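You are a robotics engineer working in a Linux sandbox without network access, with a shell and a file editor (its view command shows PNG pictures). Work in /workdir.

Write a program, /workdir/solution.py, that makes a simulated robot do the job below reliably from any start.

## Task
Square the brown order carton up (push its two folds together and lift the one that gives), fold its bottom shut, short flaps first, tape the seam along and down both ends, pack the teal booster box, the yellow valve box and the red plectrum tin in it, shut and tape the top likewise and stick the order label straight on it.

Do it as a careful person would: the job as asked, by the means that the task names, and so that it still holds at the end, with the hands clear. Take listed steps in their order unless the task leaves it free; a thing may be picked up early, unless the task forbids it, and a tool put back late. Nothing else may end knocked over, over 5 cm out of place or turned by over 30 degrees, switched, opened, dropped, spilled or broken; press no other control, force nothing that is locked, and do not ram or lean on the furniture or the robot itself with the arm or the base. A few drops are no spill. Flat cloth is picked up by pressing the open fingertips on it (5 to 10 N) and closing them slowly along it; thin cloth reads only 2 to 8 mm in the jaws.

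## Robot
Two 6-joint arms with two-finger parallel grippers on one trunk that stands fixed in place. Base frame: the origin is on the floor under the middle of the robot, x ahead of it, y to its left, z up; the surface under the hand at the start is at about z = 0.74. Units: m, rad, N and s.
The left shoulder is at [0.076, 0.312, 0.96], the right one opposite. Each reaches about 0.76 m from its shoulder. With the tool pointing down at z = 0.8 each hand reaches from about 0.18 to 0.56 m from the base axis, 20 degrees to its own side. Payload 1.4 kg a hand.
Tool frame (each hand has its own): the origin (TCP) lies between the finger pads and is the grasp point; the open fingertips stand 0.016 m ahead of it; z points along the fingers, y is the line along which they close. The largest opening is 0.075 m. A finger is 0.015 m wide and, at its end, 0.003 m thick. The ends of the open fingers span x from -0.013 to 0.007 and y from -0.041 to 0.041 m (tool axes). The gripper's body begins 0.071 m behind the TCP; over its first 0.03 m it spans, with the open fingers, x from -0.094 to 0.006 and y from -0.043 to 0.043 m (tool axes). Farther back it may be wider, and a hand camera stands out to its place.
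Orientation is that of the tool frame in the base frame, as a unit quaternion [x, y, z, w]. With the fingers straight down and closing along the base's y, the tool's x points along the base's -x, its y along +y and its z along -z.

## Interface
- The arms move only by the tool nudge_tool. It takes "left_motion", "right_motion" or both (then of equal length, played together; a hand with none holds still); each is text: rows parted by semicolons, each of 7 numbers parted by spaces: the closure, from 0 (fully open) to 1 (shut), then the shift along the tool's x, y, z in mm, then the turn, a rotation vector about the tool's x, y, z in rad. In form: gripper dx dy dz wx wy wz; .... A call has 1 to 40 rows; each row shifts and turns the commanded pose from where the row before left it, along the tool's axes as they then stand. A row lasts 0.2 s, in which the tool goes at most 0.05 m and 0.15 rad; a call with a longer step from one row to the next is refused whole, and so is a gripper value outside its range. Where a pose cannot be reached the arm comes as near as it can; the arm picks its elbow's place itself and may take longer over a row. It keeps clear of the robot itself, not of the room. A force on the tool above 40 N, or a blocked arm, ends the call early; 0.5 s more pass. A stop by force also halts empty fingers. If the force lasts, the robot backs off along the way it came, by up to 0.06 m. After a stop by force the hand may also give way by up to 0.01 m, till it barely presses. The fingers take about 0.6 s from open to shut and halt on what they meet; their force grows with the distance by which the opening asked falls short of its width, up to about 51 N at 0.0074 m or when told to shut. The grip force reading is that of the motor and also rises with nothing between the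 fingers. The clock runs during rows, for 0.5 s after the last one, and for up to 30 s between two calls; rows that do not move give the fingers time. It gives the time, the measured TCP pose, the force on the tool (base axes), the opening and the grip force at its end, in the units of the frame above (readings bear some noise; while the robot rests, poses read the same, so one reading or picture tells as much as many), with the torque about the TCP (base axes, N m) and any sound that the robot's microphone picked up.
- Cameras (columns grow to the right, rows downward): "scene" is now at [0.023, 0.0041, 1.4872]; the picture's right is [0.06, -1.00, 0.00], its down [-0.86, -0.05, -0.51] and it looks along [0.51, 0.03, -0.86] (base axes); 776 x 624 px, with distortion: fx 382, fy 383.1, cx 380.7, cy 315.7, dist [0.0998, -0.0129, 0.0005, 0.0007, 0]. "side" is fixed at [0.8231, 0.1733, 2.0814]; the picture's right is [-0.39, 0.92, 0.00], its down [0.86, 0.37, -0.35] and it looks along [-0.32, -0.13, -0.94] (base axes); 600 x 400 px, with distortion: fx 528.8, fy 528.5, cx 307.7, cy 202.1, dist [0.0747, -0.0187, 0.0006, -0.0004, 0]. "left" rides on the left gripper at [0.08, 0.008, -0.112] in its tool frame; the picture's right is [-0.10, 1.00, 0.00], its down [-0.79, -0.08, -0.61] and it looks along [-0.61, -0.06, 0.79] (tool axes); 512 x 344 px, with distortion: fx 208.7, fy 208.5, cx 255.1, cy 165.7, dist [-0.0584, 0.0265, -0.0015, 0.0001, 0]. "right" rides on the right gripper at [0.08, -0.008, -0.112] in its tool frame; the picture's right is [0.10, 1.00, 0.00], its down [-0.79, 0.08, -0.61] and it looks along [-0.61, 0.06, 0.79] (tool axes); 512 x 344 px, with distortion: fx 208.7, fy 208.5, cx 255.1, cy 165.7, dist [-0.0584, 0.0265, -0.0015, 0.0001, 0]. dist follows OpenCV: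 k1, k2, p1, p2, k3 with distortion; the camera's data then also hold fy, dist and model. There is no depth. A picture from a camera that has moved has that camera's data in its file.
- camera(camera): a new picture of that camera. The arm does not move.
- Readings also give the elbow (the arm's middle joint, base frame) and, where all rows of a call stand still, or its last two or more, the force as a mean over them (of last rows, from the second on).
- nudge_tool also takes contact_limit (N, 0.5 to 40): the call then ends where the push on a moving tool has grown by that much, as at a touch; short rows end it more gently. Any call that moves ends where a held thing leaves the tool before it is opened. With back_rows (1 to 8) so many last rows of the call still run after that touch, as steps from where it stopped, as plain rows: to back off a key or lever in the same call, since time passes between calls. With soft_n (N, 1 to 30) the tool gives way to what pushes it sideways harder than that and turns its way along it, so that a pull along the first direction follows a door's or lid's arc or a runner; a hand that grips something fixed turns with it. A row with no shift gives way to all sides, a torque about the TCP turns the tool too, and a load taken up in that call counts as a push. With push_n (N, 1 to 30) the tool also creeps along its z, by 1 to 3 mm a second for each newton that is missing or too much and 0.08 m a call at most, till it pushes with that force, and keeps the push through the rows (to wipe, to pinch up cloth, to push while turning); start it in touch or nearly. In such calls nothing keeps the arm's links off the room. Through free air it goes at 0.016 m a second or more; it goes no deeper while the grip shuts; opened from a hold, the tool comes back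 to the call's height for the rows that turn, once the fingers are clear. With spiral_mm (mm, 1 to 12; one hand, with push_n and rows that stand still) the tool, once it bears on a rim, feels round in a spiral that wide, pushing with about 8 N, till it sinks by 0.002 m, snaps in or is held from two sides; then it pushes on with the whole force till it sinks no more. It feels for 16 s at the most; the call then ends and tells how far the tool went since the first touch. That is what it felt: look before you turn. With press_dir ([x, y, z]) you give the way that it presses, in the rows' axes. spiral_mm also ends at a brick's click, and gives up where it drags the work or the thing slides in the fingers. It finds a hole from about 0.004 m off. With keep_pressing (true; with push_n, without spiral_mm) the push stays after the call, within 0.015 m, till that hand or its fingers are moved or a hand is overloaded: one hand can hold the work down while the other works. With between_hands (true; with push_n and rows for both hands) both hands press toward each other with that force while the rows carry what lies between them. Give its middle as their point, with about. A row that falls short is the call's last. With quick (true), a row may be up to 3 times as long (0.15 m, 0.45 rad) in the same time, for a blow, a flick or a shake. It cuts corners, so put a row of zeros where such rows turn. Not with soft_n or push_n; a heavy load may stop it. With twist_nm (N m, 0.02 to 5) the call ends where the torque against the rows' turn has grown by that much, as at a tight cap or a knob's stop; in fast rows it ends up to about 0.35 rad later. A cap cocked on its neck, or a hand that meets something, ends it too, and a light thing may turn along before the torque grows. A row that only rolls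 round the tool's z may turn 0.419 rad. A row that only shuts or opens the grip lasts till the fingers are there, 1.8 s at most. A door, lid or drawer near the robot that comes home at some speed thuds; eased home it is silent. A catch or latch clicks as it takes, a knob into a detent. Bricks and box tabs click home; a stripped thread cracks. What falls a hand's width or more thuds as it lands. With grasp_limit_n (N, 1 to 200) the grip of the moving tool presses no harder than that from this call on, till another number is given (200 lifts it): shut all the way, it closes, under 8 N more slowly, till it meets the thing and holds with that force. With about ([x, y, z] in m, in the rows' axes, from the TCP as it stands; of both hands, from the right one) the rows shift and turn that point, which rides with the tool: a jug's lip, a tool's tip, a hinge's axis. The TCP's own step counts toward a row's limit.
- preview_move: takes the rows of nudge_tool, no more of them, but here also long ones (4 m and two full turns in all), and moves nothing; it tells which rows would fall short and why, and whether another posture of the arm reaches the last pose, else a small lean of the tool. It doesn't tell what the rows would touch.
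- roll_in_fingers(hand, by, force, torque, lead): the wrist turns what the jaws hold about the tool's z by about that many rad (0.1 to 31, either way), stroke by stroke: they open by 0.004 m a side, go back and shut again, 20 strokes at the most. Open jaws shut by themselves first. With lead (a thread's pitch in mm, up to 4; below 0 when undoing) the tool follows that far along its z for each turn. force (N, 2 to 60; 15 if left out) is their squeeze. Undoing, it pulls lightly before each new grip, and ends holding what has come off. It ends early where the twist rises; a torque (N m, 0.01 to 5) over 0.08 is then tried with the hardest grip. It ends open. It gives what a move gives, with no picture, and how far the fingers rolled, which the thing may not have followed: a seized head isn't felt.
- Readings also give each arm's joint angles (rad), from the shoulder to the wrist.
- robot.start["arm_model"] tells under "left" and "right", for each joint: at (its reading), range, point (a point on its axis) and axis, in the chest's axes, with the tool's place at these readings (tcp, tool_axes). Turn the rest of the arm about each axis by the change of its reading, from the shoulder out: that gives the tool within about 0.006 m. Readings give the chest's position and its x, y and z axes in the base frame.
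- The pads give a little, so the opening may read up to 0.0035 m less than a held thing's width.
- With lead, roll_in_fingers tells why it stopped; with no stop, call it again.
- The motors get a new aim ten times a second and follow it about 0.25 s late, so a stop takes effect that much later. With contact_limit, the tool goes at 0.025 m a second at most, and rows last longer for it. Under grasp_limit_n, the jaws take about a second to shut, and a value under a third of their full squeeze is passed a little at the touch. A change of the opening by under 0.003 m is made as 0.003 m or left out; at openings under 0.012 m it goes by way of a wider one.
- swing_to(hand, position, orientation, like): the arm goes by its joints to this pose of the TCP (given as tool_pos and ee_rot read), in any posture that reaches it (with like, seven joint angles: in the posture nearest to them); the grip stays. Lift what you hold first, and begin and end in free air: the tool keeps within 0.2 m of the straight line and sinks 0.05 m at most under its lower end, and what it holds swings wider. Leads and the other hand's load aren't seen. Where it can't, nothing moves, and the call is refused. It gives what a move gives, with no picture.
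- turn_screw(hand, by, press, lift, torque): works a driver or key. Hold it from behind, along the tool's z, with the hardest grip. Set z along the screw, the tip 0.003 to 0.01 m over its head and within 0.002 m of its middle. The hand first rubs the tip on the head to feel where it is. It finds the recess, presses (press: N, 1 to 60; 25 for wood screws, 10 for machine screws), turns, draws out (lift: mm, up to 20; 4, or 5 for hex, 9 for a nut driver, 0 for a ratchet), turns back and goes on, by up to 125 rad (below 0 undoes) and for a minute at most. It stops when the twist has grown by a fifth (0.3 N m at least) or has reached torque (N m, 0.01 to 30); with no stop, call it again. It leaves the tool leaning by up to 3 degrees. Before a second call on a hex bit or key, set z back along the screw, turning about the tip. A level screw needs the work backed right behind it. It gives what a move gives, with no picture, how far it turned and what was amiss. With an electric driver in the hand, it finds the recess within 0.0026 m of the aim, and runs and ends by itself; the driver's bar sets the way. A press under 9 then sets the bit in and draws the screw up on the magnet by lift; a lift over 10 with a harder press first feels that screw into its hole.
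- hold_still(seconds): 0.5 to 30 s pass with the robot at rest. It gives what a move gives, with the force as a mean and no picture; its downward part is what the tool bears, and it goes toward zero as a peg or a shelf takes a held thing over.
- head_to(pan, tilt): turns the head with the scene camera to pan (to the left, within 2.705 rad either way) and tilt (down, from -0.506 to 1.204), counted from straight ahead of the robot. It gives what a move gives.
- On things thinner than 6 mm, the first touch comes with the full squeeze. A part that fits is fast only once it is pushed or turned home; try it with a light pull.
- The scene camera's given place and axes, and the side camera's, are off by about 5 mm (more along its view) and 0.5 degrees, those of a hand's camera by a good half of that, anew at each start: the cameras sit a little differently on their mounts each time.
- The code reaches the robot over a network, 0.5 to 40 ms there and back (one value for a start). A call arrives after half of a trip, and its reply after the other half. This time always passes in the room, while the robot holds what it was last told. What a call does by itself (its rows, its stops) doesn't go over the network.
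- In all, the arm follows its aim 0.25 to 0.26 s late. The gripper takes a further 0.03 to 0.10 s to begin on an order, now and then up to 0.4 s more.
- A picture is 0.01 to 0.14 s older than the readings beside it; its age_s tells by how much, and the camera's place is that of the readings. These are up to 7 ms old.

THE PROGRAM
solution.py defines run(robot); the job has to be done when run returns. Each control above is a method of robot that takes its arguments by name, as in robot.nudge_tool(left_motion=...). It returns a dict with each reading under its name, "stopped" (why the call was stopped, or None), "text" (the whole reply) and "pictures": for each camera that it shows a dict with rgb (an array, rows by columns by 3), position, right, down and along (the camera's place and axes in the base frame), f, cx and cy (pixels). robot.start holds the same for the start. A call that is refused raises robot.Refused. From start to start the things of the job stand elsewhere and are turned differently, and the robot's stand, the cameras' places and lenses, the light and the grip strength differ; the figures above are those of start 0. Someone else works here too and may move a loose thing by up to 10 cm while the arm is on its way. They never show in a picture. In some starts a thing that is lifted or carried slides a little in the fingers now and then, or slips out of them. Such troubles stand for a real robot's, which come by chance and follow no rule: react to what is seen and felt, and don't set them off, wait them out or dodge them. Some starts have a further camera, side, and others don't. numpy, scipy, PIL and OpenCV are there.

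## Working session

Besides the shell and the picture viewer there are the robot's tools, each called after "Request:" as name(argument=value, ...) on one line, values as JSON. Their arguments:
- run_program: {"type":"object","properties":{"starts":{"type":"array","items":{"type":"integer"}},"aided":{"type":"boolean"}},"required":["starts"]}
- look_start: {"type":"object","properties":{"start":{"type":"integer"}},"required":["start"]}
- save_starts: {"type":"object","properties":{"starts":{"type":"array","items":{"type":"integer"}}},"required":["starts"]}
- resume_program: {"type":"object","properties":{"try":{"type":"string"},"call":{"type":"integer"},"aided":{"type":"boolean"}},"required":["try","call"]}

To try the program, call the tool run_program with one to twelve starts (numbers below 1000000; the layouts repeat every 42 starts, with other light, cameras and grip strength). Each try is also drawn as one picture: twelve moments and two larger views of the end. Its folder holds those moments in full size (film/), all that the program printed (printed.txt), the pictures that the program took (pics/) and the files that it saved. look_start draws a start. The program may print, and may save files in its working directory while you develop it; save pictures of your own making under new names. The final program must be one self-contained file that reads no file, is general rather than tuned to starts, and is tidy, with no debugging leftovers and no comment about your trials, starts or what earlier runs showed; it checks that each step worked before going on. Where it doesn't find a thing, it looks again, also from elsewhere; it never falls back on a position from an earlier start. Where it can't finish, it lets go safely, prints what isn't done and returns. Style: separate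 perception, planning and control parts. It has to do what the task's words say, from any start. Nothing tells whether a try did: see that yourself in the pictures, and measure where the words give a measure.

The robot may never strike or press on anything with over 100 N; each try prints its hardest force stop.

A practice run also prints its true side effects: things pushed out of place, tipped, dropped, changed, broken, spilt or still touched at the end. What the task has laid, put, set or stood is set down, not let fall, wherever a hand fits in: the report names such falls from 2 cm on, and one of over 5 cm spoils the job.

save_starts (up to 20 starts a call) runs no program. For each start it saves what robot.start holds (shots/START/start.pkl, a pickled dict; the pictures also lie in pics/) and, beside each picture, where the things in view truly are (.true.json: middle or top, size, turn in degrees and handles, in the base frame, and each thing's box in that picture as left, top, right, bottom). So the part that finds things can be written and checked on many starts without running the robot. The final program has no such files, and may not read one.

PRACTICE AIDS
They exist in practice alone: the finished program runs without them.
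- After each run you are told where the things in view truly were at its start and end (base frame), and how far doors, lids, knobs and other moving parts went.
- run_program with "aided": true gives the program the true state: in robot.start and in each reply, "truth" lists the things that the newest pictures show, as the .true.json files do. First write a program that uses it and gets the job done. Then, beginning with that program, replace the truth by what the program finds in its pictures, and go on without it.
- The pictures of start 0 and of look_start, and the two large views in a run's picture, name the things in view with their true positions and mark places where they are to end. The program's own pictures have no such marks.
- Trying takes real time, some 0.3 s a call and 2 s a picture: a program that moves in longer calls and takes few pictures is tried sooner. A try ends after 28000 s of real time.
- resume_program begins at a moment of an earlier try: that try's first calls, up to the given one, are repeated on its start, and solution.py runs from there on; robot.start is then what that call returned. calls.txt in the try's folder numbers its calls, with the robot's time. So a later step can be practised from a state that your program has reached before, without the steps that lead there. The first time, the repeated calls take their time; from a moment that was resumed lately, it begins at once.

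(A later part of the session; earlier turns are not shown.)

```bash
cd /workdir; cat dev/steps.py
```

```text
# ======================================================================================
# Control
# ======================================================================================
class Job:
    """Each step looks, plans, acts and checks its result. One that fails its check is begun anew."""
    TRIES = 6

    def __init__(self, robot):
        self.arms = Arms(robot)
        self.eyes = Eyes(robot, self.arms)
        self.room = self.spot = self.crosswise = self.parking = None
        self.carton = self.flaps = self.gun = self.gun_home = self.gun_grip = None
        self.level, self.lifted = BOTTOM_UP, set()
        self.crease, self.squeeze = -0.0005, 23                      # where (m, upward) and how hard (N) the right fold is pushed

    def steps(self):
        def shutting(end):
            return [('folding the short flaps of the ' + end, self.fold_short_flaps),
                    ('folding the long flaps of the ' + end, self.fold_long_flaps), ('taping the ' + end, self.tape)]

        return [('finding the things', self.survey), ('squaring the carton up', self.square_up),
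                ('standing the carton on end', self.stand_up), *shutting('bottom'), ('turning the carton over', self.turn_over),
                *[('packing the ' + name, functools.partial(self.pack, name)) for name in Packing.PLACES], *shutting('top'),
                ('putting the tape gun back', self.put_gun_back), ('sticking the label on', self.stick_label)]

    def attempt(self, step):
        for tries_left in reversed(range(self.TRIES)):
            try:
                return step()
            except Failed as trouble:
                say('RETRY', self.arms.state['t'], trouble)
                self.let_go()
                if not tries_left:
                    raise

    def let_go(self):
        """Lifts both hands clear from wherever they are, and lays the gun down if it is still held."""
        arms = self.arms
        arms.relax()
        if self.gun_grip is not None and arms.width('right') < 0.012:
            self.gun_grip, arms.load['right'] = None, NO_LOAD
        free = HANDS if self.gun_grip is None else ('left',)
        with contextlib.suppress(Failed):
            arms.opening.update({h: min(JAWS, arms.width(h) + 0.015) for h in free})
            arms.move(rest=3, **{h: arms.pose(h) for h in HANDS})
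        for hand in HANDS:
            with contextlib.suppress(Failed):
                T, point = arms.pose(hand), NAIL if hand in free else at(inv(self.gun_grip), ROLLER)
                above = shifted(T, max(0.0, CLEAR - at(T, point)[2]) * Z)
                arms.move(step=0.02, **{hand: pose(above[:3, 3], eased(hand, above[:3, 3], T[:3, :3], ZERO))})
        with contextlib.suppress(Failed):
            self.withdraw(*free)
            if self.gun_grip is not None:
                self.park_gun()

    def withdraw(self, *hands):
        self.arms.relax()
        self.arms.swing(**{h: resting(h) for h in hands or HANDS})
        for hand in hands or HANDS:
            if not near(self.arms.pose(hand), resting(hand), 0.012, 4):
                say('lost aim', hand, apart(self.arms.pose(hand), resting(hand)))
                self.arms.find_aim(hand)

    def approach_carton(self, **goals):
        check(self.arms.swing(**goals), 'the hands cannot get to the carton')
        check(not self.eyes.carton_has_moved(), 'the carton was moved')

    def look_at_carton(self, expected=None):
        self.carton, self.flaps = self.eyes.carton(self.level, yaw_of(self.carton if expected is None else expected))

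    def survey(self):
        self.withdraw()
        self.eyes.calibrate_head()
        self.gun_home = self.gun = self.eyes.gun()
        self.room = self.eyes.room(self.gun).plus(at(self.eyes.label(), FEEDER_OUTLINE))
        self.spot = plan_work_spot(self.crowded_room())
        self.crosswise = plan_crosswise(self.crowded_room(), self.spot)
        self.parking = plan_parking(self.room, self.gun_home, self.spot)
        say('spot', self.spot[:2, 3], yaw_of(self.spot), 'crosswise', self.crosswise[:2, 3], yaw_of(self.crosswise))
        for hand in HANDS:
            with contextlib.suppress(Failed):
                self.attempt(functools.partial(self.calibrate, hand))

    def calibrate(self, hand):
        """The hand looks at the flat carton from all sides, which tells how its arm's readings are off."""
        before, sights = self.eyes.tube()[0], []
        for posture in SIGHTING:
            self.arms.swing(**{hand: forward(hand, posture)})
            self.arms.wait(0.5)
            sights.append(self.eyes.sight(hand))
        self.withdraw(hand)
        check(near(self.eyes.tube()[0], before, 0.004, 1.5), 'the carton was moved')
        self.arms.correct(hand, self.eyes.misreading(hand, sights))

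    def crowded_room(self):
        return self.room.plus(at(self.gun, GUN_OUTLINE))

    # ---------------------------------------------------------------- setting the carton up
    def drag(self, target, spots, pull, press):
        arms, drag = self.arms, Drag(self.carton, target, spots)
        arms.opening.update(left=0, right=0)
        self.approach_carton(**drag.goals(0, up=0.07))
        arms.both([drag.goals(0, up=0.012)], step=0.02)
        arms.both([drag.goals(0, press=2), drag.goals(0, press)], step=0.008)
        arms.both([drag.goals(done, press, pull) for done in np.linspace(0, 1, 7)], step=0.01, rest=1)
        arms.both([drag.goals(1, press=3), drag.goals(1, up=0.01), drag.goals(1, up=0.07)], step=0.02)
        self.withdraw()

    def straighten_blank(self):
        for _ in range(3):
            target = plan_blank_spot(self.crowded_room(), self.carton)
            if near(self.carton, target, 0.008, 3):
                return
            self.drag(target, {'left': np.array([-0.05, 0, 0.0105]), 'right': np.array([0.19, 0, 0.0135])}, 1.8, 5)
            self.carton, _ = self.eyes.tube()

    def push_folds(self, plan, stages, rise):
        """Tells how far apart the two hands end."""
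        for angle, force in stages:
            self.arms.opening['right'] = plan.opening(angle)
            self.arms.both([plan.push(angle, force, rise)], step=0.008, rest=1)
            peek(angle)
        return np.linalg.norm(self.arms.tip('right', plan.pad(angle)) - self.arms.tip('left', plan.STOP))

    def meet_right_fold(self, plan):
        """Feels the table, and brings the fingertip to the fold at the height of its crease. Tells how much too high it is read."""
        arms = self.arms
        arms.move(left=plan.stop(press=1, back=0.014), right=plan.beside(2, plan.AWAY, -0.008, press=2.5), step=0.008, rest=1)
        rise = aim = arms.miss('right', plan.pad(0))[2] + self.crease
        arms.move(left=plan.stop(3, 4), right=plan.beside(2, plan.AWAY, aim), step=0.008)
        for _ in range(5):
            arms.move(right=[plan.beside(2, 0.016, aim), plan.beside(2, 0, aim)], step=0.004, rest=1)
            too_high = arms.miss('right', plan.pad(0))[2] + aim - rise
            say('too high', too_high)
            if abs(too_high) < 0.0013:
                break
            aim -= 0.8 * too_high
        return rise

    def raise_tube(self, plan, angle):
        """Pushes the folds together and lifts the right one. Pushed too high, the fingertip slips over the fold;
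        pushed too low, the carton does not give."""
        arms = self.arms
        arms.opening.update(left=0, right=plan.opening(angle))
        self.approach_carton(left=plan.stop(back=0.014, up=0.09), right=plan.beside(angle, plan.AWAY, 0.09))
        arms.move(left=plan.stop(back=0.014, up=0.015), right=plan.beside(angle, plan.AWAY, 0.012), step=0.02)
        if angle > plan.FLAT:
            arms.move(left=[plan.stop(press=1, back=0.014), plan.stop(3, 4)], right=plan.beside(angle, 0.02, -0.004), step=0.008)
            self.push_folds(plan, [(angle, 3)] + [stage for stage in plan.give + plan.RAISE if stage[0] > angle], -0.004)
            return
        rise = self.meet_right_fold(plan)
        for stage in plan.START:
            span = self.push_folds(plan, [stage], rise)
            if span < 0.335:
                say('rise', rise, 'span', span)
                self.crease -= 0.002
                raise Failed('the fingertip slipped over the fold')
        shrunk = span - self.push_folds(plan, plan.give, rise)
        say('rise', rise, 'span', span, 'shrunk', shrunk)
        if shrunk < 0.005:
            self.push_folds(plan, plan.START[::-1], rise)
            arms.move(left=[plan.stop(2, 2), plan.stop(back=0.012, up=0.004)],
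                      right=[plan.beside(2, 0.004, rise), plan.beside(2, 0.018, rise)], step=0.01)
            self.crease, self.squeeze = self.crease + 0.0015, 26
            raise Failed('the flat carton does not open')
        self.push_folds(plan, plan.RAISE, rise)

    def square_up(self):
        arms = self.arms
        self.carton, angle = self.eyes.tube()
        if angle <= Squaring.FLAT:
            self.straighten_blank()
        plan = Squaring(self.carton, self.squeeze)
        self.raise_tube(plan, min(angle, 75))
        arms.move(left=plan.stop(3, 4), right=plan.straddle(90, press=2), step=0.008)
        peek('straddle')
        shift = plan_shift(self.crowded_room(), self.carton, self.spot)
        if shift:
            say('shift', shift)
            arms.move(left=plan.stop(2, up=0.015), step=0.01)
            plan = Squaring(self.carton @ pose(shift * X), self.squeeze)
            arms.move(left=plan.stop(4, up=0.015), right=plan.straddle(90), step=0.01)
        arms.move(right=plan.straddle(95, press=6), step=0.01)
        arms.move(left=[plan.stop(back=0.02, up=0.025), plan.stop(back=0.14, up=0.2)])
        arms.move(right=[plan.straddle(angle, press=5) for angle in (110, 125, 135)], step=0.01)
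        peek('over')
        arms.wait(9)
        arms.move(right=[plan.straddle(angle, torque=0.1).shifted(0.012 * Z) for angle in (125, 110, 95)], step=0.01)
        arms.shift(right=0.05 * (Z + plan.along), step=0.02)
        self.withdraw()
        self.carton, angle = self.eyes.tube()
        check(angle > 78, 'the carton did not stay square')

    def stand_up(self):
        arms = self.arms
        if self.eyes.carton_stands():
            return self.look_at_carton(self.crosswise)
        self.carton, _ = self.eyes.tube()
        tube, end = self.carton, shifted(self.crosswise, 0.01 * X)
        before = shifted(standing_up(tube, end, 0, -0.012, 35), -0.038 * tube[:3, 1])
        arms.opening['right'] = JAWS
        self.approach_carton(right=shifted(before, 0.06 * Z))
        arms.move(right=[before, standing_up(tube, end, 0, -0.012)], step=0.015)
        arms.opening['right'] = 0
        arms.move(right=standing_up(tube, end, 0, 0), step=0.004, rest=2)
        say('width', arms.width('right'))
        peek('pinch', 'right')
        check(arms.width('right') > PINCHED, 'the hand missed the flap')
        arms.move(right=[standing_up(tube, end, done, 0.015) for done in np.linspace(0.1, 1, 10)], step=0.025, spin=0.1)
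        arms.move(right=standing_up(tube, end, 1, -0.004), step=0.008)
        arms.jaws(right=0.04)
        arms.shift(right=0.055 * Z, step=0.015)
        self.withdraw('right')
        self.look_at_carton(self.crosswise)

    def turn_carton(self, target, *within):
        """By the flap, with the left hand. What a small move is seen to miss is allowed for in the next."""
        arms, lift, aim = self.arms, 0.003 * Z * (self.level == BOTTOM_UP), target
        self.look_at_carton()
        for _ in range(3):
            if near(self.carton, target, *within):
                return
            small = near(self.carton, target, 0.04, 15)
            way = [flap_pinch(blend(self.carton, aim, done), self.level) for done in np.linspace(0, 1, 8)]
            arms.opening['left'] = 0.05
            self.approach_carton(left=shifted(way[0], 0.08 * Z))
            arms.move(left=way[0], step=0.015)
            arms.jaws(left=0, rest=2)
            check(arms.width('left') > PINCHED, 'the hand missed the flap')
            arms.move(left=[shifted(T, lift) for T in way], step=0.02, spin=0.08)
            arms.strive(left=way[-1], rounds=2)
            peek('turned')
            arms.relax()
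            arms.jaws(left=0.05)
            arms.shift(left=0.08 * Z)
            self.withdraw('left')
            self.look_at_carton(target)
            if small and near(self.carton, target, 0.04, 15):
                aim = target @ inv(self.carton) @ aim
        check(near(self.carton, target, 0.04, 12), 'the carton could not be brought to its place')

    def slide_carton(self, target, *within):
        """Between two fingertips on its long walls."""
        arms = self.arms
        self.look_at_carton()
        for _ in range(3):
            if near(self.carton, target, *within):
                return
            plan = LongFlap(self.carton, self.level, 'right', 90)
            arms.opening.update(plan.openings)
            self.approach_carton(**plan.clear())
            self.feel_walls(plan)
            for done in np.linspace(0, 1, 2 + steps_between(self.carton, target, 0.02, 0.1))[1:]:
                plan.C = blend(self.carton, target, done)
                arms.both([plan.walls(4)], step=0.008)
            arms.both([plan.walls(off=0.02), plan.clear()], step=0.015)
            self.withdraw()
            self.look_at_carton(target)
        check(near(self.carton, target, 0.04, 12), 'the carton could not be brought to its place')

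    # ---------------------------------------------------------------- shutting an end
    def fold_short_flaps(self):
        arms = self.arms
        self.turn_carton(self.crosswise, 0.03, 8)
        plan, standing = ShortFlaps(self.carton, self.level), [h for h in HANDS if self.flaps['ends'][h] < 45]
        arms.opening.update(left=0.04, right=0.04)
        self.approach_carton(**plan.clear())
        if len(standing) == 1:
            fold = functools.partial(plan.one, *standing)
            arms.both([fold(0, off=0.025)], step=0.02)
            arms.both([fold(0, 1), fold(0, 3), fold(25, 3.5), fold(50, 3.5), fold(85, 4)], step=0.008, rest=2)
            peek(standing)
            arms.both([fold(60, off=0.005), fold(25, off=0.02), fold(0, off=0.025)], step=0.02)
        arms.both([plan.both(0, off=0.03)])
        arms.both([plan.both(0, 3), plan.both(25, 3)], step=0.008)
        peek('started')
        arms.both([plan.both(50, 3), plan.both(75, 3), plan.both(100, 5), plan.both(140, 6)], step=0.01)
        peek('deep')
        arms.wait(8)
        arms.both([plan.both(90, off=0.005), plan.both(70, off=0.05)], step=0.015)
        arms.move(**plan.clear())
        self.withdraw()
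        self.turn_carton(self.spot, 0.015, 5)
        check(min(self.flaps['ends'].values()) > 55, 'a short flap did not stay folded')

    def fold_long_flaps(self):
        for hand in ('right', 'left'):
            self.slide_carton(self.spot, 0.04, 12)
            if self.flaps['flanks'][hand] < 40:
                self.fold_long_flap(hand)
                self.look_at_carton()
                check(self.flaps['flanks'][hand] > 40, 'a long flap did not stay folded')

    def feel_walls(self, plan):
        """The fingertips are not quite where they are read: clasping the carton tells by how much."""
        self.arms.both([plan.walls(off=0.02)], step=0.02)
        self.arms.both([plan.walls(4, off=-0.006)], step=0.008, rest=2)
        for hand in HANDS:
            plan.play[hand] += self.arms.miss(hand) @ plan.inward[hand] + 0.006
        say('play', *plan.play.values())

    def fold_long_flap(self, hand):
        arms, plan = self.arms, LongFlap(self.carton, self.level, hand, self.flaps['flanks'][other_hand(hand)])
        arms.opening.update(plan.openings)
        self.approach_carton(**plan.clear())
        self.feel_walls(plan)
        arms.both([plan.walls(off=0.014), plan.goals(0, off=0.014), plan.goals(0, 1)], step=0.012)
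        shift = 0.0
        for angle, force in plan.PUSHES:
            arms.both([plan.goals(angle, force, shift=shift)], step=0.008, rest=1)
            shift = arms.miss(plan.other) @ plan.inward[hand]
            fpeek(angle, plan)
            if np.linalg.norm(arms.miss(hand)) > 0.025:
                arms.both([plan.goals(0, off=0.02), plan.clear()], step=0.015)
                raise Failed('a long flap is stuck')
        arms.wait(9)
        arms.both([plan.goals(65, off=0.005, shift=shift), plan.goals(35, off=0.03)], step=0.015)
        arms.move(**plan.clear())
        self.withdraw()

    # ---------------------------------------------------------------- the tape gun
    def take_gun(self, grip):
        arms = self.arms
        self.gun = self.eyes.gun()
        arms.opening['right'] = 0.06
        arms.swing(right=shifted(self.gun @ grip, 0.09 * Z))
        seen = self.eyes.gun_at_hand(self.gun)
        arms.move(right=[shifted(seen @ grip, 0.04 * Z), seen @ grip], step=0.02, rest=1)
        arms.jaws(right=0, rest=2)
        say('width', arms.width('right'))
        check(0.018 < arms.width('right') < 0.028, 'the hand missed the tape gun')
        self.gun_grip, arms.load['right'] = grip, (GUN_WEIGHT, at(inv(grip), GUN_BALANCE))

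    def lay_gun(self, target):
        arms, tool = self.arms, target @ self.gun_grip
        arms.move(right=shifted(tool, 0.025 * Z), step=0.02, spin=0.08)
        arms.move(right=tool, step=0.008)
        self.gun, self.gun_grip, arms.load['right'] = target, None, NO_LOAD
        arms.move(right=tool, rest=1)
        arms.jaws(right=0.06)
        arms.shift(right=0.1 * Z)
        self.withdraw('right')
        self.gun = self.eyes.gun()

    def move_gun(self, target):
        self.take_gun(CARRY)
        self.arms.move(right=shifted(self.arms.goal['right'].T, 0.025 * Z), step=0.015)
        self.lay_gun(target)

    def park_gun(self):
        self.arms.swing(right=shifted(self.parking @ self.gun_grip, self.level * Z), step=0.025)
        self.lay_gun(self.parking)

    def put_gun_back(self):
        self.move_gun(self.gun_home)
        check(near(self.gun, self.gun_home, 0.03, 15), 'the tape gun is not back in its place')

    def roll(self, lane, *stages):
        """Moves the roller on, steers it back towards the seam, and tells its s and z."""
        self.arms.move(right=[lane.gun(*stage) for stage in stages], step=0.008, spin=0.05, rest=1)
        s, z, aside = lane.roller(self.arms.pose('right'))
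        lane.drift = np.clip(lane.drift + 0.5 * aside, -0.015, 0.015)
        gpeek('%.3f %.3f' % stages[-1][:2], lane)
        check(abs(s - stages[-1][0]) < 0.04, 'the tape gun is stuck')
        return s, z

    def tape_far_end(self, lane):
        """Up the wall and over the rim. The roller must not leave the card for long, so it feels its way over."""
        self.roll(lane, (-lane.WALL - 0.025, 0.0, 3), (-lane.WALL - 0.025, -lane.tail, 3))
        s, _ = self.roll(lane, (-lane.WALL, -lane.tail, 2, 2), (-lane.WALL, -lane.tail, 2, 6))
        lane.ahead = s + lane.WALL - 6 * lane.FLEX
        say('ahead', lane.ahead)
        self.roll(lane, (-lane.WALL, 0.02 - lane.tail, 2, 6, 1))
        self.arms.sounds.clear()
        self.roll(lane, (-lane.WALL, -0.014, 2, 5, 1))
        for z in np.arange(-0.004, 0.045, 0.003):
            s, height = self.roll(lane, (-lane.WALL + np.clip(0.6 * z, 0, 0.01), z, 2, 1.6))
            if s > -END + 0.007:
                break
        s = min(s, -END + 0.009)
        self.roll(lane, (s + 0.002, height, 3, 0.4, -3), (s + 0.012, lane.TOP, 4, 0, -5))
        self.roll(lane, (-0.035, lane.TOP, 8, 0, -6))

    def feel_top(self, lane):
        """The gun is not quite where it is read. Touching the carton beside the seam tells its height."""
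        self.arms.move(right=[lane.gun(-0.085, z, 3, 0, up, 0.06) for z, up in ((0.04, 0), (0.022, 0))], step=0.015)
        self.arms.move(right=lane.gun(-0.085, lane.TOP - 0.006, 3, 0, -4, 0.06), step=0.006, rest=2)
        gpeek('top', lane)
        lane.higher = lane.roller(self.arms.pose('right'))[1] - lane.TOP
        say('higher', lane.higher)
        self.arms.move(right=[lane.gun(-0.085, 0.04, 3, aside=0.06), lane.gun(-0.15, 0.04, 3)], step=0.015, rest=2)

    def sight_gun(self, lane, shape, z):
        """With the roller's height known, the head sees where the gun is. That changes as it leans."""
        tool = self.arms.pose('right')
        lane.grip = inv(self.eyes.held_gun(tool @ inv(lane.grip), shape, lane.place(0, z)[2])) @ tool
        lane.ahead = lane.higher = 0.0

    def tape_near_end(self, lane):
        """Over the rim, leaning so that the blade stays clear, and down the wall."""
        self.roll(lane, (0.005, lane.TOP, 24, 0, -6))
        self.roll(lane, (0.035, lane.TOP, 38, 0, -6))
        self.roll(lane, (0.06, lane.TOP, 48, 0, -6))
        with contextlib.suppress(Failed):
            self.sight_gun(lane, TAPE_ROLL, lane.TOP - 0.002)
        self.roll(lane, (0.075, lane.TOP, 49, 0, -6))
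        _, z = self.roll(lane, (0.09, lane.TOP, 49, 0, -5))
        lane.higher += z - lane.TOP + 2 * lane.FLEX
        for ahead in np.arange(0.1, END + 0.04, 0.005):
            s, z = self.roll(lane, (ahead, lane.TOP, 50, 0, -4))
            if z < 0:
                break
        lane.ahead += s - lane.WALL
        self.roll(lane, (lane.WALL, -0.008, 53, -1, -1.5), (lane.WALL, -0.014, 54, -4.5, -1))
        self.roll(lane, (lane.WALL, -0.035, 54, -5.5, -1))
        self.roll(lane, (lane.WALL, -lane.tail - 0.005, 54, -5.5, -1))

    def cut_tape(self, lane):
        """Raising the gun brings its blade against the tape."""
        self.arms.sounds.clear()
        for lean in (44, 37, 30, 22):
            self.roll(lane, (lane.WALL, -lane.tail - 0.005, lean, -4))
            if 'snap' in self.arms.sounds:
                break
        self.arms.move(right=lane.gun(lane.WALL + 0.025, -lane.tail, 32), step=0.012)

    def tape(self):
        arms = self.arms
        if not near(self.gun, self.parking, 0.04, 10):
            self.move_gun(self.parking)
        self.slide_carton(self.spot, 0.022, 4)
        self.take_gun(TAPING)
        lane = Lane(self.carton, self.level)
        arms.move(right=shifted(arms.goal['right'].T, (self.level + 0.03) * Z), step=0.02)
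        arms.opening['left'] = 0.065
        self.approach_carton(left=lane.over_both_flaps(0.08), right=lane.gun(-0.16, 0.03, 20, aside=0.12), step=0.025)
        arms.move(left=[lane.over_both_flaps(0.035, 4), lane.over_both_flaps(0.015, 10), lane.over_both_flaps(0, 16)], step=0.008)
        self.feel_top(lane)
        self.sight_gun(lane, GUN, lane.roller(arms.pose('right'))[1])
        self.tape_far_end(lane)
        taken = 'rip' in arms.sounds
        arms.move(left=[lane.over_both_flaps(0, 8), lane.over_both_flaps(0.015), lane.over_both_flaps(0.025, aside=-0.03)], step=0.01)
        arms.opening['left'] = 0
        arms.move(left=[lane.over_both_flaps(0.03, aside=-0.11), lane.beside_the_tape(0.03)])
        arms.move(left=[lane.beside_the_tape(0.005), lane.beside_the_tape(0, 18)], step=0.01)
        self.tape_near_end(lane)
        whole = taken and 'snap' not in arms.sounds
        self.cut_tape(lane)
        arms.move(left=[lane.beside_the_tape(0), lane.beside_the_tape(0.04), lane.beside_the_tape(0.07).shifted(-0.08 * lane.across)], step=0.02)
        self.withdraw('left')
        arms.move(right=[lane.gun(lane.WALL + 0.025, 0.05, 25), lane.gun(-0.03, 0.06, 25, aside=0.13)], step=0.02)
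        self.park_gun()
        self.look_at_carton()
        check(whole, 'the tape tore')
        check(self.eyes.seam_is_taped(self.carton, self.level), 'the tape does not cover the seam')

    # ---------------------------------------------------------------- turning over and packing
    def turn_over(self):
        arms = self.arms
        self.carton, quarters = self.eyes.overturning_carton(yaw_of(self.carton))
        if quarters == 0:
            self.slide_carton(self.spot, 0.035, 10)
        if quarters != 2:
            plan = Flip(self.carton, quarters)
            arms.opening.update(left=0, right=0)
            self.approach_carton(**plan.clear(plan.middle[0]))
            arms.both([plan.walls(off=0.04)], step=0.02)
            self.feel_walls(plan)
            arms.both([plan.walls(off=0.008), plan.clasp(*plan.stages[0], off=0.008)], step=0.01)
            for stage in plan.stages:
                arms.both([plan.clasp(*stage, 4.5)], step=0.008, rest=1)
                flpeek(stage, plan)
            arms.both([plan.clasp(*plan.stages[-1], off=0.025)], step=0.012)
            arms.both([plan.clear(0)])
            self.withdraw()
            self.carton, quarters = self.eyes.overturning_carton(yaw_of(self.carton))
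            check(quarters == 2, 'the carton did not swing right round')
        self.level = UPRIGHT
        self.look_at_carton()

    def plan_item(self, name):
        """Makes room for the left hand beside the item. None if the item is no longer outside the carton."""
        self.look_at_carton()
        try:
            item = self.eyes.item(name, self.gun, *[self.carton] * (name in self.lifted))
        except Failed:
            if name in self.lifted:
                return None
            raise
        self.turn_carton(plan_packing(self.crowded_room(), name, item, self.carton).C, 0.012, 5)
        return plan_packing(self.room, name, self.eyes.item(name, self.gun), self.carton, movable=False)

    def pack(self, name):
        arms, plan = self.arms, self.plan_item(name)
        if plan is None:
            return
        arms.opening['left'] = min(JAWS, plan.size[1] + 0.028)
        arms.swing(left=plan.raised(Room.FURNITURE + 0.03))
        arms.move(left=shifted(plan.pick, 0.06 * Z), step=0.02, rest=1)
        plan.item = self.eyes.item_at_hand(name, plan.item)
        way = plan.way_in()
        arms.move(left=[shifted(plan.pick, 0.035 * Z), plan.pick], step=0.012, rest=1)
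        arms.jaws(left=0, rest=2)
        width = arms.width('left')
        say(name, 'width', width, 'tilt', plan.tilt, plan.manner, arms.miss('left'))
        check(abs(width - plan.size[1:]).min() < 0.007, 'the hand missed the ' + name)
        self.lifted.add(name)
        arms.load['left'] = (1.0, plan.held[:3, 3])
        try:
            arms.move(left=shifted(plan.pick, 0.06 * Z), step=0.015)
            arms.move(left=plan.raised(way[0][2, 3]))
            self.approach_carton(left=way[0])
            arms.move(left=way[1:3], step=0.02)
            arms.move(left=way[3:], step=0.01, rest=1)
            peek('down')
        except Failed:
            if arms.width('left') > width - 0.01:
                self.take_back(plan, way[0][2, 3])
            raise
        finally:
            arms.load['left'] = NO_LOAD
        arms.jaws(left=width + 0.012, rest=2)
        arms.move(left=way[-2:1:-1], step=0.02, rest=1)
        inside = self.eyes.item_is_inside(name, self.carton)
        ipeek()
        arms.move(left=way[1::-1], step=0.02)
        self.withdraw('left')
        check(inside, 'the %s is not in the carton' % name)

    def take_back(self, plan, height):
        """Sets the held item down where it came from."""
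        T = self.arms.pose('left')
        self.arms.move(left=shifted(T, (height - T[2, 3]) * Z), step=0.02)
        self.arms.swing(left=plan.raised(height))
        self.arms.move(left=[shifted(plan.pick, 0.05 * Z), plan.pick], step=0.015)

    # ---------------------------------------------------------------- the label
    def stick_label(self):
        arms, label = self.arms, self.eyes.label()
        self.look_at_carton()
        plan = plan_labelling(self.crowded_room(), label, self.carton)
        say('plan', plan.C[:2, 3], yaw_of(plan.C), plan.roll, plan.swivel, plan.cost())
        for _ in range(2):
            if not near(self.carton, plan.C, 0.012, 4):
                top = UPRIGHT + BOARD / 2
                self.drag(plan.C, {'left': np.array([-0.07, 0.05, top]), 'right': np.array([0.05, -0.05, top])}, 2.5, 7)
                self.look_at_carton(plan.C)
        plan.C, way = self.carton, plan.way_to_pinch()
        arms.opening.update(left=0, right=0.04)
        arms.swing(right=way[0])
        arms.move(right=way[1], step=0.012, rest=1)
        plan.label = pose(self.eyes.label_at_hand(label)[:3, 3], label[:3, :3])
        arms.strive(right=plan.pinch(), within=0.002, rounds=2)
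        arms.jaws(right=0, rest=2)
        peek('pinch')
        say('width', arms.width('right'))
        arms.move(right=[plan.pinch(*stage) for stage in plan.PEEL], step=0.006)
        arms.relax()
        check(self.eyes.label_is_gone(plan.label), 'the hand missed the label')
        arms.swing(right=plan.lay(42, 0.04), step=0.02)
        ipeek('right')
        ipeek('scene')
        arms.move(right=[plan.lay(slope) for slope in (42, 30, 18, 8, 4)], step=0.006, rest=1)
        arms.swing(left=plan.press(0.01, up=0.05))
        arms.move(left=[plan.press(0.01, up=0.01), plan.press(0.01, 6)], step=0.01, rest=1)
        arms.jaws(right=0.012, rest=2)
        arms.move(right=plan.lay(4, 0.012, 0.04), step=0.005)
        arms.move(right=plan.lay(4, 0.08, 0.06))
        self.withdraw('right')
        arms.move(left=[plan.press(along, 5) for along in (0.05, -0.055)], step=0.012, rest=1)
        arms.move(left=[plan.press(-0.055), plan.press(-0.055, up=0.07)])
        self.withdraw()
        ipeek('scene')
        self.look_at_carton()
        check(abs(yaw_of(self.eyes.label_on(self.carton))) < 10, 'the label is not straight')
```

```bash
cd /workdir; cat dev/plan.py dev/eyes.py
```

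```text
# ======================================================================================
# Planning: where the work is done
# ======================================================================================
GUN_OUTLINE = np.array([[x, y, 0] for x in np.arange(-0.06, 0.09, 0.02) for y in (-0.012, 0.012)]
                       + [ROLL + ROLL_RADIUS * heading(deg) for deg in range(0, 360, 20)]
                       + [[x, -0.046, 0] for x in np.arange(0.12, 0.25, 0.02)] + [[0.23, 0.0, 0], [0.2, 0.01, 0]])
FEEDER_OUTLINE = np.array([[x, y, 0] for x in np.linspace(-0.057, 0.085, 8) for y in np.linspace(-0.06, 0.06, 7)])
SWEEP = np.hypot(END, FLANK)


class Room:
    """The free part of the table: how far ahead it begins, points round what stands on it, and how far left it ends."""
    FURNITURE = TABLE + 0.17                                         # what stands beside the table may be this high

    def __init__(self, edge, clutter, fence):
        self.edge, self.clutter, self.fence = edge, clutter, fence

    def plus(self, points):
        return Room(self.edge, np.vstack([self.clutter, points[:, :2]]), self.fence)

    def gap_to_fence(self, places):
        beyond = (self.edge + 0.14, self.fence, -self.FURNITURE) - places * (1, 1, -1)
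        return np.linalg.norm(np.maximum(beyond, 0), axis=-1) + np.minimum(beyond.max(axis=-1), 0)

    def gap(self, frame, low=(0, 0), high=(0, 0)):
        """From a rectangle in this frame to the nearest thing; below zero where they overlap."""
        local = (self.clutter - frame[:2, 3]) @ frame[:2, :2]
        beyond = np.maximum(np.subtract(low, local), local - high)
        return (np.linalg.norm(np.maximum(beyond, 0), axis=1) + np.minimum(beyond.max(axis=1), 0)).min()

    def gap_to(self, points):
        return np.linalg.norm(self.clutter[:, None] - points[:, :2], axis=2).min()


def lack(*margins, wanted=0.025):
    """The cost of margins that are smaller than wanted."""
    return sum(np.maximum(0.0, 1 - margin / wanted) ** 2 for margin in margins)


def plan_work_spot(room):
    """Where the standing carton can be turned round, and taped by the right hand from its far end to its near one.
    The seam points between the head's post and the left arm, where that hand has room at the end of its way."""
    def cost(C):
        x, y = C[:2, 3]
        margin = solve('right', Lane(C, BOTTOM_UP).gun(-0.15, 0.04, 3).T)[1]
        return (lack(room.gap(C) - SWEEP, room.gap(C, (END, -0.03), (END + 0.06, 0.03)), x - END - room.edge)
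                + lack(margin, wanted=0.2) + ((x - 0.43) / 0.06) ** 2 + ((y + 0.02) / 0.15) ** 2)

    return min((flat_pose(x, y, max(-36, -32 + 125 * y))
                for x in np.arange(0.405, 0.486, 0.005) for y in np.arange(-0.12, 0.071, 0.005)), key=cost)


def plan_blank_spot(room, blank):
    """Where the flat carton has room for a hand at either fold, and both are within easy reach."""
    def cost(C):
        x, y = C[:2, 3]
        on_the_way = room.gap(blend(blank, C, 0.5), (-LENGTH / 2, -0.125), (LENGTH / 2 + WIDTH, 0.125))
        return (lack(room.gap(C, (-0.125, -0.125), (0.27, 0.125)), room.gap(C, (0.26, -0.05), (0.31, 0.05)),
                     x - 0.07 - room.edge, wanted=0.02) + lack(on_the_way, wanted=0.01)
                + ((x - 0.43) / 0.06) ** 2 + ((y - 0.06) / 0.2) ** 2 + ((yaw_of(C) + 90) / 15) ** 2)

    options = [flat_pose(x, y, deg) for x in np.arange(0.37, 0.491, 0.01) for y in np.arange(-0.12, 0.141, 0.01)
               for deg in range(-110, -69, 5)]
    best = min(options, key=cost)
    return blank if cost(blank) < cost(best) + 0.5 else best


def plan_parking(room, home, spot):
    """Where the gun lies crosswise, so that the right hand can take it either way round, clear of the carton."""
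    def cost(G):
        outline = at(G, GUN_OUTLINE)
        margin = min(solve('right', shifted(G @ grip, up * Z))[1] for grip in (CARRY, TAPING) for up in (0, 0.08))
        from_carton = np.linalg.norm(outline[:, :2] - spot[:2, 3], axis=1).min() - SWEEP - 0.03
        return (lack(room.gap_to(outline), from_carton, at(G, ROLL)[0] - ROLL_RADIUS - room.edge) + 2 * lack(margin, wanted=0.2)
                + (np.linalg.norm(at(G, ROLL) - at(home, ROLL)) / 0.1) ** 2)

    return min((pose(at(home, ROLL) + (dx, dy, 0) - turn(Z, deg) @ ROLL, turn(Z, deg)) for deg in range(40, 91, 5)
                for dx in np.arange(-0.12, 0.061, 0.02) for dy in np.arange(-0.06, 0.061, 0.02)), key=cost)


def gun_grip(along, tilt, way):
    """The tool's pose in the gun's frame, holding its handle."""
    return pose([along, 0, 0], axes([sin(tilt), 0, -cos(tilt)], y=way * Y))


CARRY, TAPING = gun_grip(0.03, 10, 1), gun_grip(0.035, 15, -1)


def plan_shift(room, C, spot):
    """How far the tube is to be slid to the right, so that it can lean over to the left and is then near the work spot."""
    for shift in np.arange(0, 0.1, 0.01):
        moved = C @ pose(shift * X)
        if room.gap(moved, (-0.165, -0.125), (-0.11, 0.125)) > 0 and moved[1, 3] < spot[1, 3] + 0.09:
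            break
    return shift


def plan_crosswise(room, spot):
    """Where the right hand can stand the carton up, with a short flap towards either hand."""
    def cost(C):
        tool = standing_up(C, shifted(C, 0.01 * X), 1, 0)
        margin = min(solve('right', shifted(tool, up * Z))[1] for up in (0, 0.055))
        front = at(C, corners((-END, -FLANK, 0), (END, FLANK, 0)))[:, 0].min()
        return (lack(room.gap(C, (-END, -FLANK), (END, FLANK)), front + 0.015 - room.edge, wanted=0.03) + 2 * lack(margin, wanted=0.2)
                + (np.linalg.norm(C[:2, 3] - spot[:2, 3] + (0.02, 0)) / 0.08) ** 2 + ((yaw_of(C) + 90) / 25) ** 2)

    return min((flat_pose(x, y, deg) for x in np.arange(0.37, 0.471, 0.01) for y in np.arange(-0.1, 0.081, 0.01)
                for deg in (-105, -100, -95, -90)), key=cost)


class Eyes:
    """Takes pictures and finds the things in them."""
    TILT = 1.13

    def __init__(self, robot, arms):
        self.robot, self.arms = robot, arms
        self.mounts, self.last = dict.fromkeys(('scene', 'side', *HANDS), np.eye(4)), None

    def _shot(self, camera):
        return self.robot.camera(camera=camera)['pictures'][camera]

    def _head(self, pan=0.0, tilt=TILT):
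        self.robot.head_to(pan=pan, tilt=tilt)

    def look(self, camera='scene', cover=()):
        arms, shot = self.arms, self._shot(camera)
        if camera in HANDS:
            tool = arms.pose(camera)
            return Picture(shot, self.mounts[camera], hand_cover(tool, arms.width(camera)), tool @ inv(arms.reading(camera)))
        return Picture(shot, self.mounts[camera], [*cover, *(part for h in HANDS for part in arm_cover(h, arms.pose(h), arms.width(h)))])

    def _views(self, cover):
        yield self.look(cover=cover)
        for pan in (0.35, -0.35):
            self._head(pan, 0.95)
            picture = self.look(cover=cover)
            self._head()
            yield picture
        with contextlib.suppress(self.robot.Refused, KeyError):
            yield self.look('side', cover)

    def _find(self, what, finder, cover=()):
        """Looks again, and from elsewhere, for as long as the finder fails."""
        for picture in self._views(cover):
            with contextlib.suppress(Failed):
                return finder(picture)
        raise Failed('the %s is not to be seen' % what)

    def calibrate_head(self):
        self._head()
        self.mounts['scene'] = find_mount(Picture(self._shot('scene')))

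    def sight(self, hand):
        """A hand camera's picture with the pose that it is read to have."""
        reading = self.arms.reading(hand)
        return Picture(self._shot(hand), cover=hand_cover(reading, self.arms.width(hand))), reading

    def misreading(self, hand, sights):
        """From that hand's sights of the carton as it was last found."""
        numbers, mount, support = find_misreading(hand, sights, self.last.shape.placed(self.last.pose))
        note(support, numbers[:6].round(1), (numbers[6:] * 1000).round(), (mount[:3, 3] * 1000).round())
        check(support > 0.55, 'the pictures of the %s hand do not agree' % hand)
        self.mounts[hand] = mount
        return Misreading(hand, numbers)

    def room(self, gun):
        """The tray with the items may stand right at the table's left edge."""
        picture = self.look()
        edge, fence = find_table_edge(picture), max(self.item(name, gun)[1, 3] for name in ITEMS) + 0.065
        return Room(edge, find_clutter(picture, edge), fence)

    # ---------------------------------------------------------------- the carton
    def _carton(self, finder, yaw):
        def sure(picture):
            found = finder(picture, (yaw - 32, yaw + 33, 8))
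            if found.support < 0.62:
                found = best_sighting([found, finder(picture, (yaw - 88, yaw + 89, 8))])
            check(found.support > 0.55, 'no carton fits')
            return found

        self.last = self._find('carton', sure)
        return self.last

    def tube(self):
        """The lying carton's pose, and the angle that it is opened to."""
        found = self._carton(find_tube, -90)
        return found.pose, found.angles

    def carton(self, level, yaw):
        """The standing carton's pose, and the angles of its upper flaps."""
        found = self._carton(lambda picture, yaws: find_carton(picture, level, yaws), yaw)
        return found.pose, {'ends': dict(zip(HANDS, found.angles[:2])), 'flanks': dict(zip(HANDS, found.angles[2:]))}

    def carton_stands(self):
        picture, yaws = self.look(), (-138, -41, 8)
        return find_carton(picture, BOTTOM_UP, yaws, [OPEN]).evidence > find_tube(picture, yaws).evidence

    def overturning_carton(self, yaw):
        """Its pose, and the quarter turns that it has made: 0, 2, or 1 or -1 on its end. Open at the top it has the
        same outline as bottom up, but shows no tape."""
        def finder(picture, yaws):
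            shut = find_carton(picture, BOTTOM_UP, yaws, [SHUT])
            taped = taped_part(picture, shut.pose, along_the_seam(BOTTOM_UP), 0.25) > 0.6
            level = shut._replace(angles=0) if taped else find_carton(picture, UPRIGHT, yaws, [OPEN])._replace(angles=2)
            on_end = find_carton_on_end(picture, yaws)
            note(level.evidence, level.support, on_end.evidence, on_end.support)
            return best_sighting([level, on_end])

        found = self._carton(finder, yaw)
        return found.pose, round(found.angles)

    def carton_has_moved(self):
        """Since it was last found, as far as the arms let it be seen."""
        picture, (T, shape, *_) = self.look(), self.last
        found = picture.search([(card_likeness(picture), shape.surface(0.035))], TABLE, *around(T, 0.11, 30))
        with contextlib.suppress(Failed):
            found = picture.adjust(shape, found, (0.01, 0.01, 0.0005, 0.1, 0.1, 4))
        note(*apart(found, T), *picture.judge(shape.placed(found)), *picture.judge(shape.placed(T)))
        return not near(found, T, 0.012, 5) and picture.judge(shape.placed(found))[0] > picture.judge(shape.placed(T))[0] + 10

    def seam_is_taped(self, C, level):
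        """The head sees the top and the near end."""
        picture = self.look()
        down_the_end = [(-END, level - down) for down in (0.012, 0.02, 0.028)]
        return taped_part(picture, C, along_the_seam(level), 0.2) > 0.9 and taped_part(picture, C, down_the_end, 0.09) > 0.5

    # ---------------------------------------------------------------- the tape gun
    def gun(self):
        return self._find('tape gun', lambda picture: find_gun(picture, (*ANYWHERE, (-180, 180, 10)), FROM_THE_HEAD))

    def gun_at_hand(self, expected):
        return find_gun(self.look('right'), around(expected), FROM_THE_HAND)

    def held_gun(self, expected, shape, level):
        """With its roller at this height."""
        picture, roller = Picture(self._shot('scene'), self.mounts['scene']), pose(at(expected, ROLLER))
        about_roller = inv(roller) @ expected
        roller[2, 3], shape = level, shape.placed(about_roller)
        found = picture.adjust(shape, roller, (0.006, 0.006, 0.0003, 1, 1, 1), picture.colour('red', 'orange'), (6, 4, 2.5, 1.5, 1, 0.7))
        note(picture.judge(shape.placed(found))[1])
        check(picture.judge(shape.placed(found))[1] > 0.4, 'the tape gun is not held as it should be')
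        return found @ about_roller

    # ---------------------------------------------------------------- the items
    def item(self, name, gun, *carton):
        """Outside the carton. The gun is left out too, for its red."""
        cover = [at(gun, corners((-0.07, -0.03, -0.03), (0.19, 0.09, 0.03)))]
        cover += [at(C, corners((-END, -FLANK, 0), (END, FLANK, UPRIGHT + FLAP))) for C in carton]
        return self._find(name, lambda picture: find_item(picture, name, (*ANYWHERE, (-90, 90, 15)), FROM_THE_HEAD), cover)

    def item_at_hand(self, name, expected):
        return find_item(self.look('left'), name, around(expected), FROM_THE_HAND)

    def item_is_inside(self, name, C):
        picture, cell = self.look('left'), 0.005
        floor = at(C, level_grid(np.arange(-0.1, 0.1, cell), np.arange(-0.065, 0.066, cell), 0.035))
        area = (picture.sample(picture.colour(name.split()[0]) * picture.free, floor) > 0).sum() * cell ** 2
        note(area / ITEMS[name][:2].prod())
        return area > 0.15 * ITEMS[name][:2].prod()

    # ---------------------------------------------------------------- the label
    def label(self):
        return self._find('order label', lambda picture: find_label(picture, (*ANYWHERE, (-70, 71, 10)), FROM_THE_HEAD))

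    def label_at_hand(self, expected):
        return find_label(self.look('right'), around(expected, 0.024, 12), FROM_THE_HAND)

    def label_is_gone(self, label):
        picture = self.look('right')
        note(picture.share(picture.colour('white'), at(label, LABEL_SHAPE.surface(0.01))))
        return picture.share(picture.colour('white'), at(label, LABEL_SHAPE.surface(0.01))) < 0

    def label_on(self, C):
        """Its pose in the carton's frame."""
        level = TABLE + UPRIGHT + BOARD / 2
        return inv(C) @ self._find('label on the carton', lambda picture: find_coloured(
            picture, LABEL_SHAPE, LABEL_TOPS[:1], ('white',), level, around(C, 0.07, 45), FROM_THE_HEAD))
```

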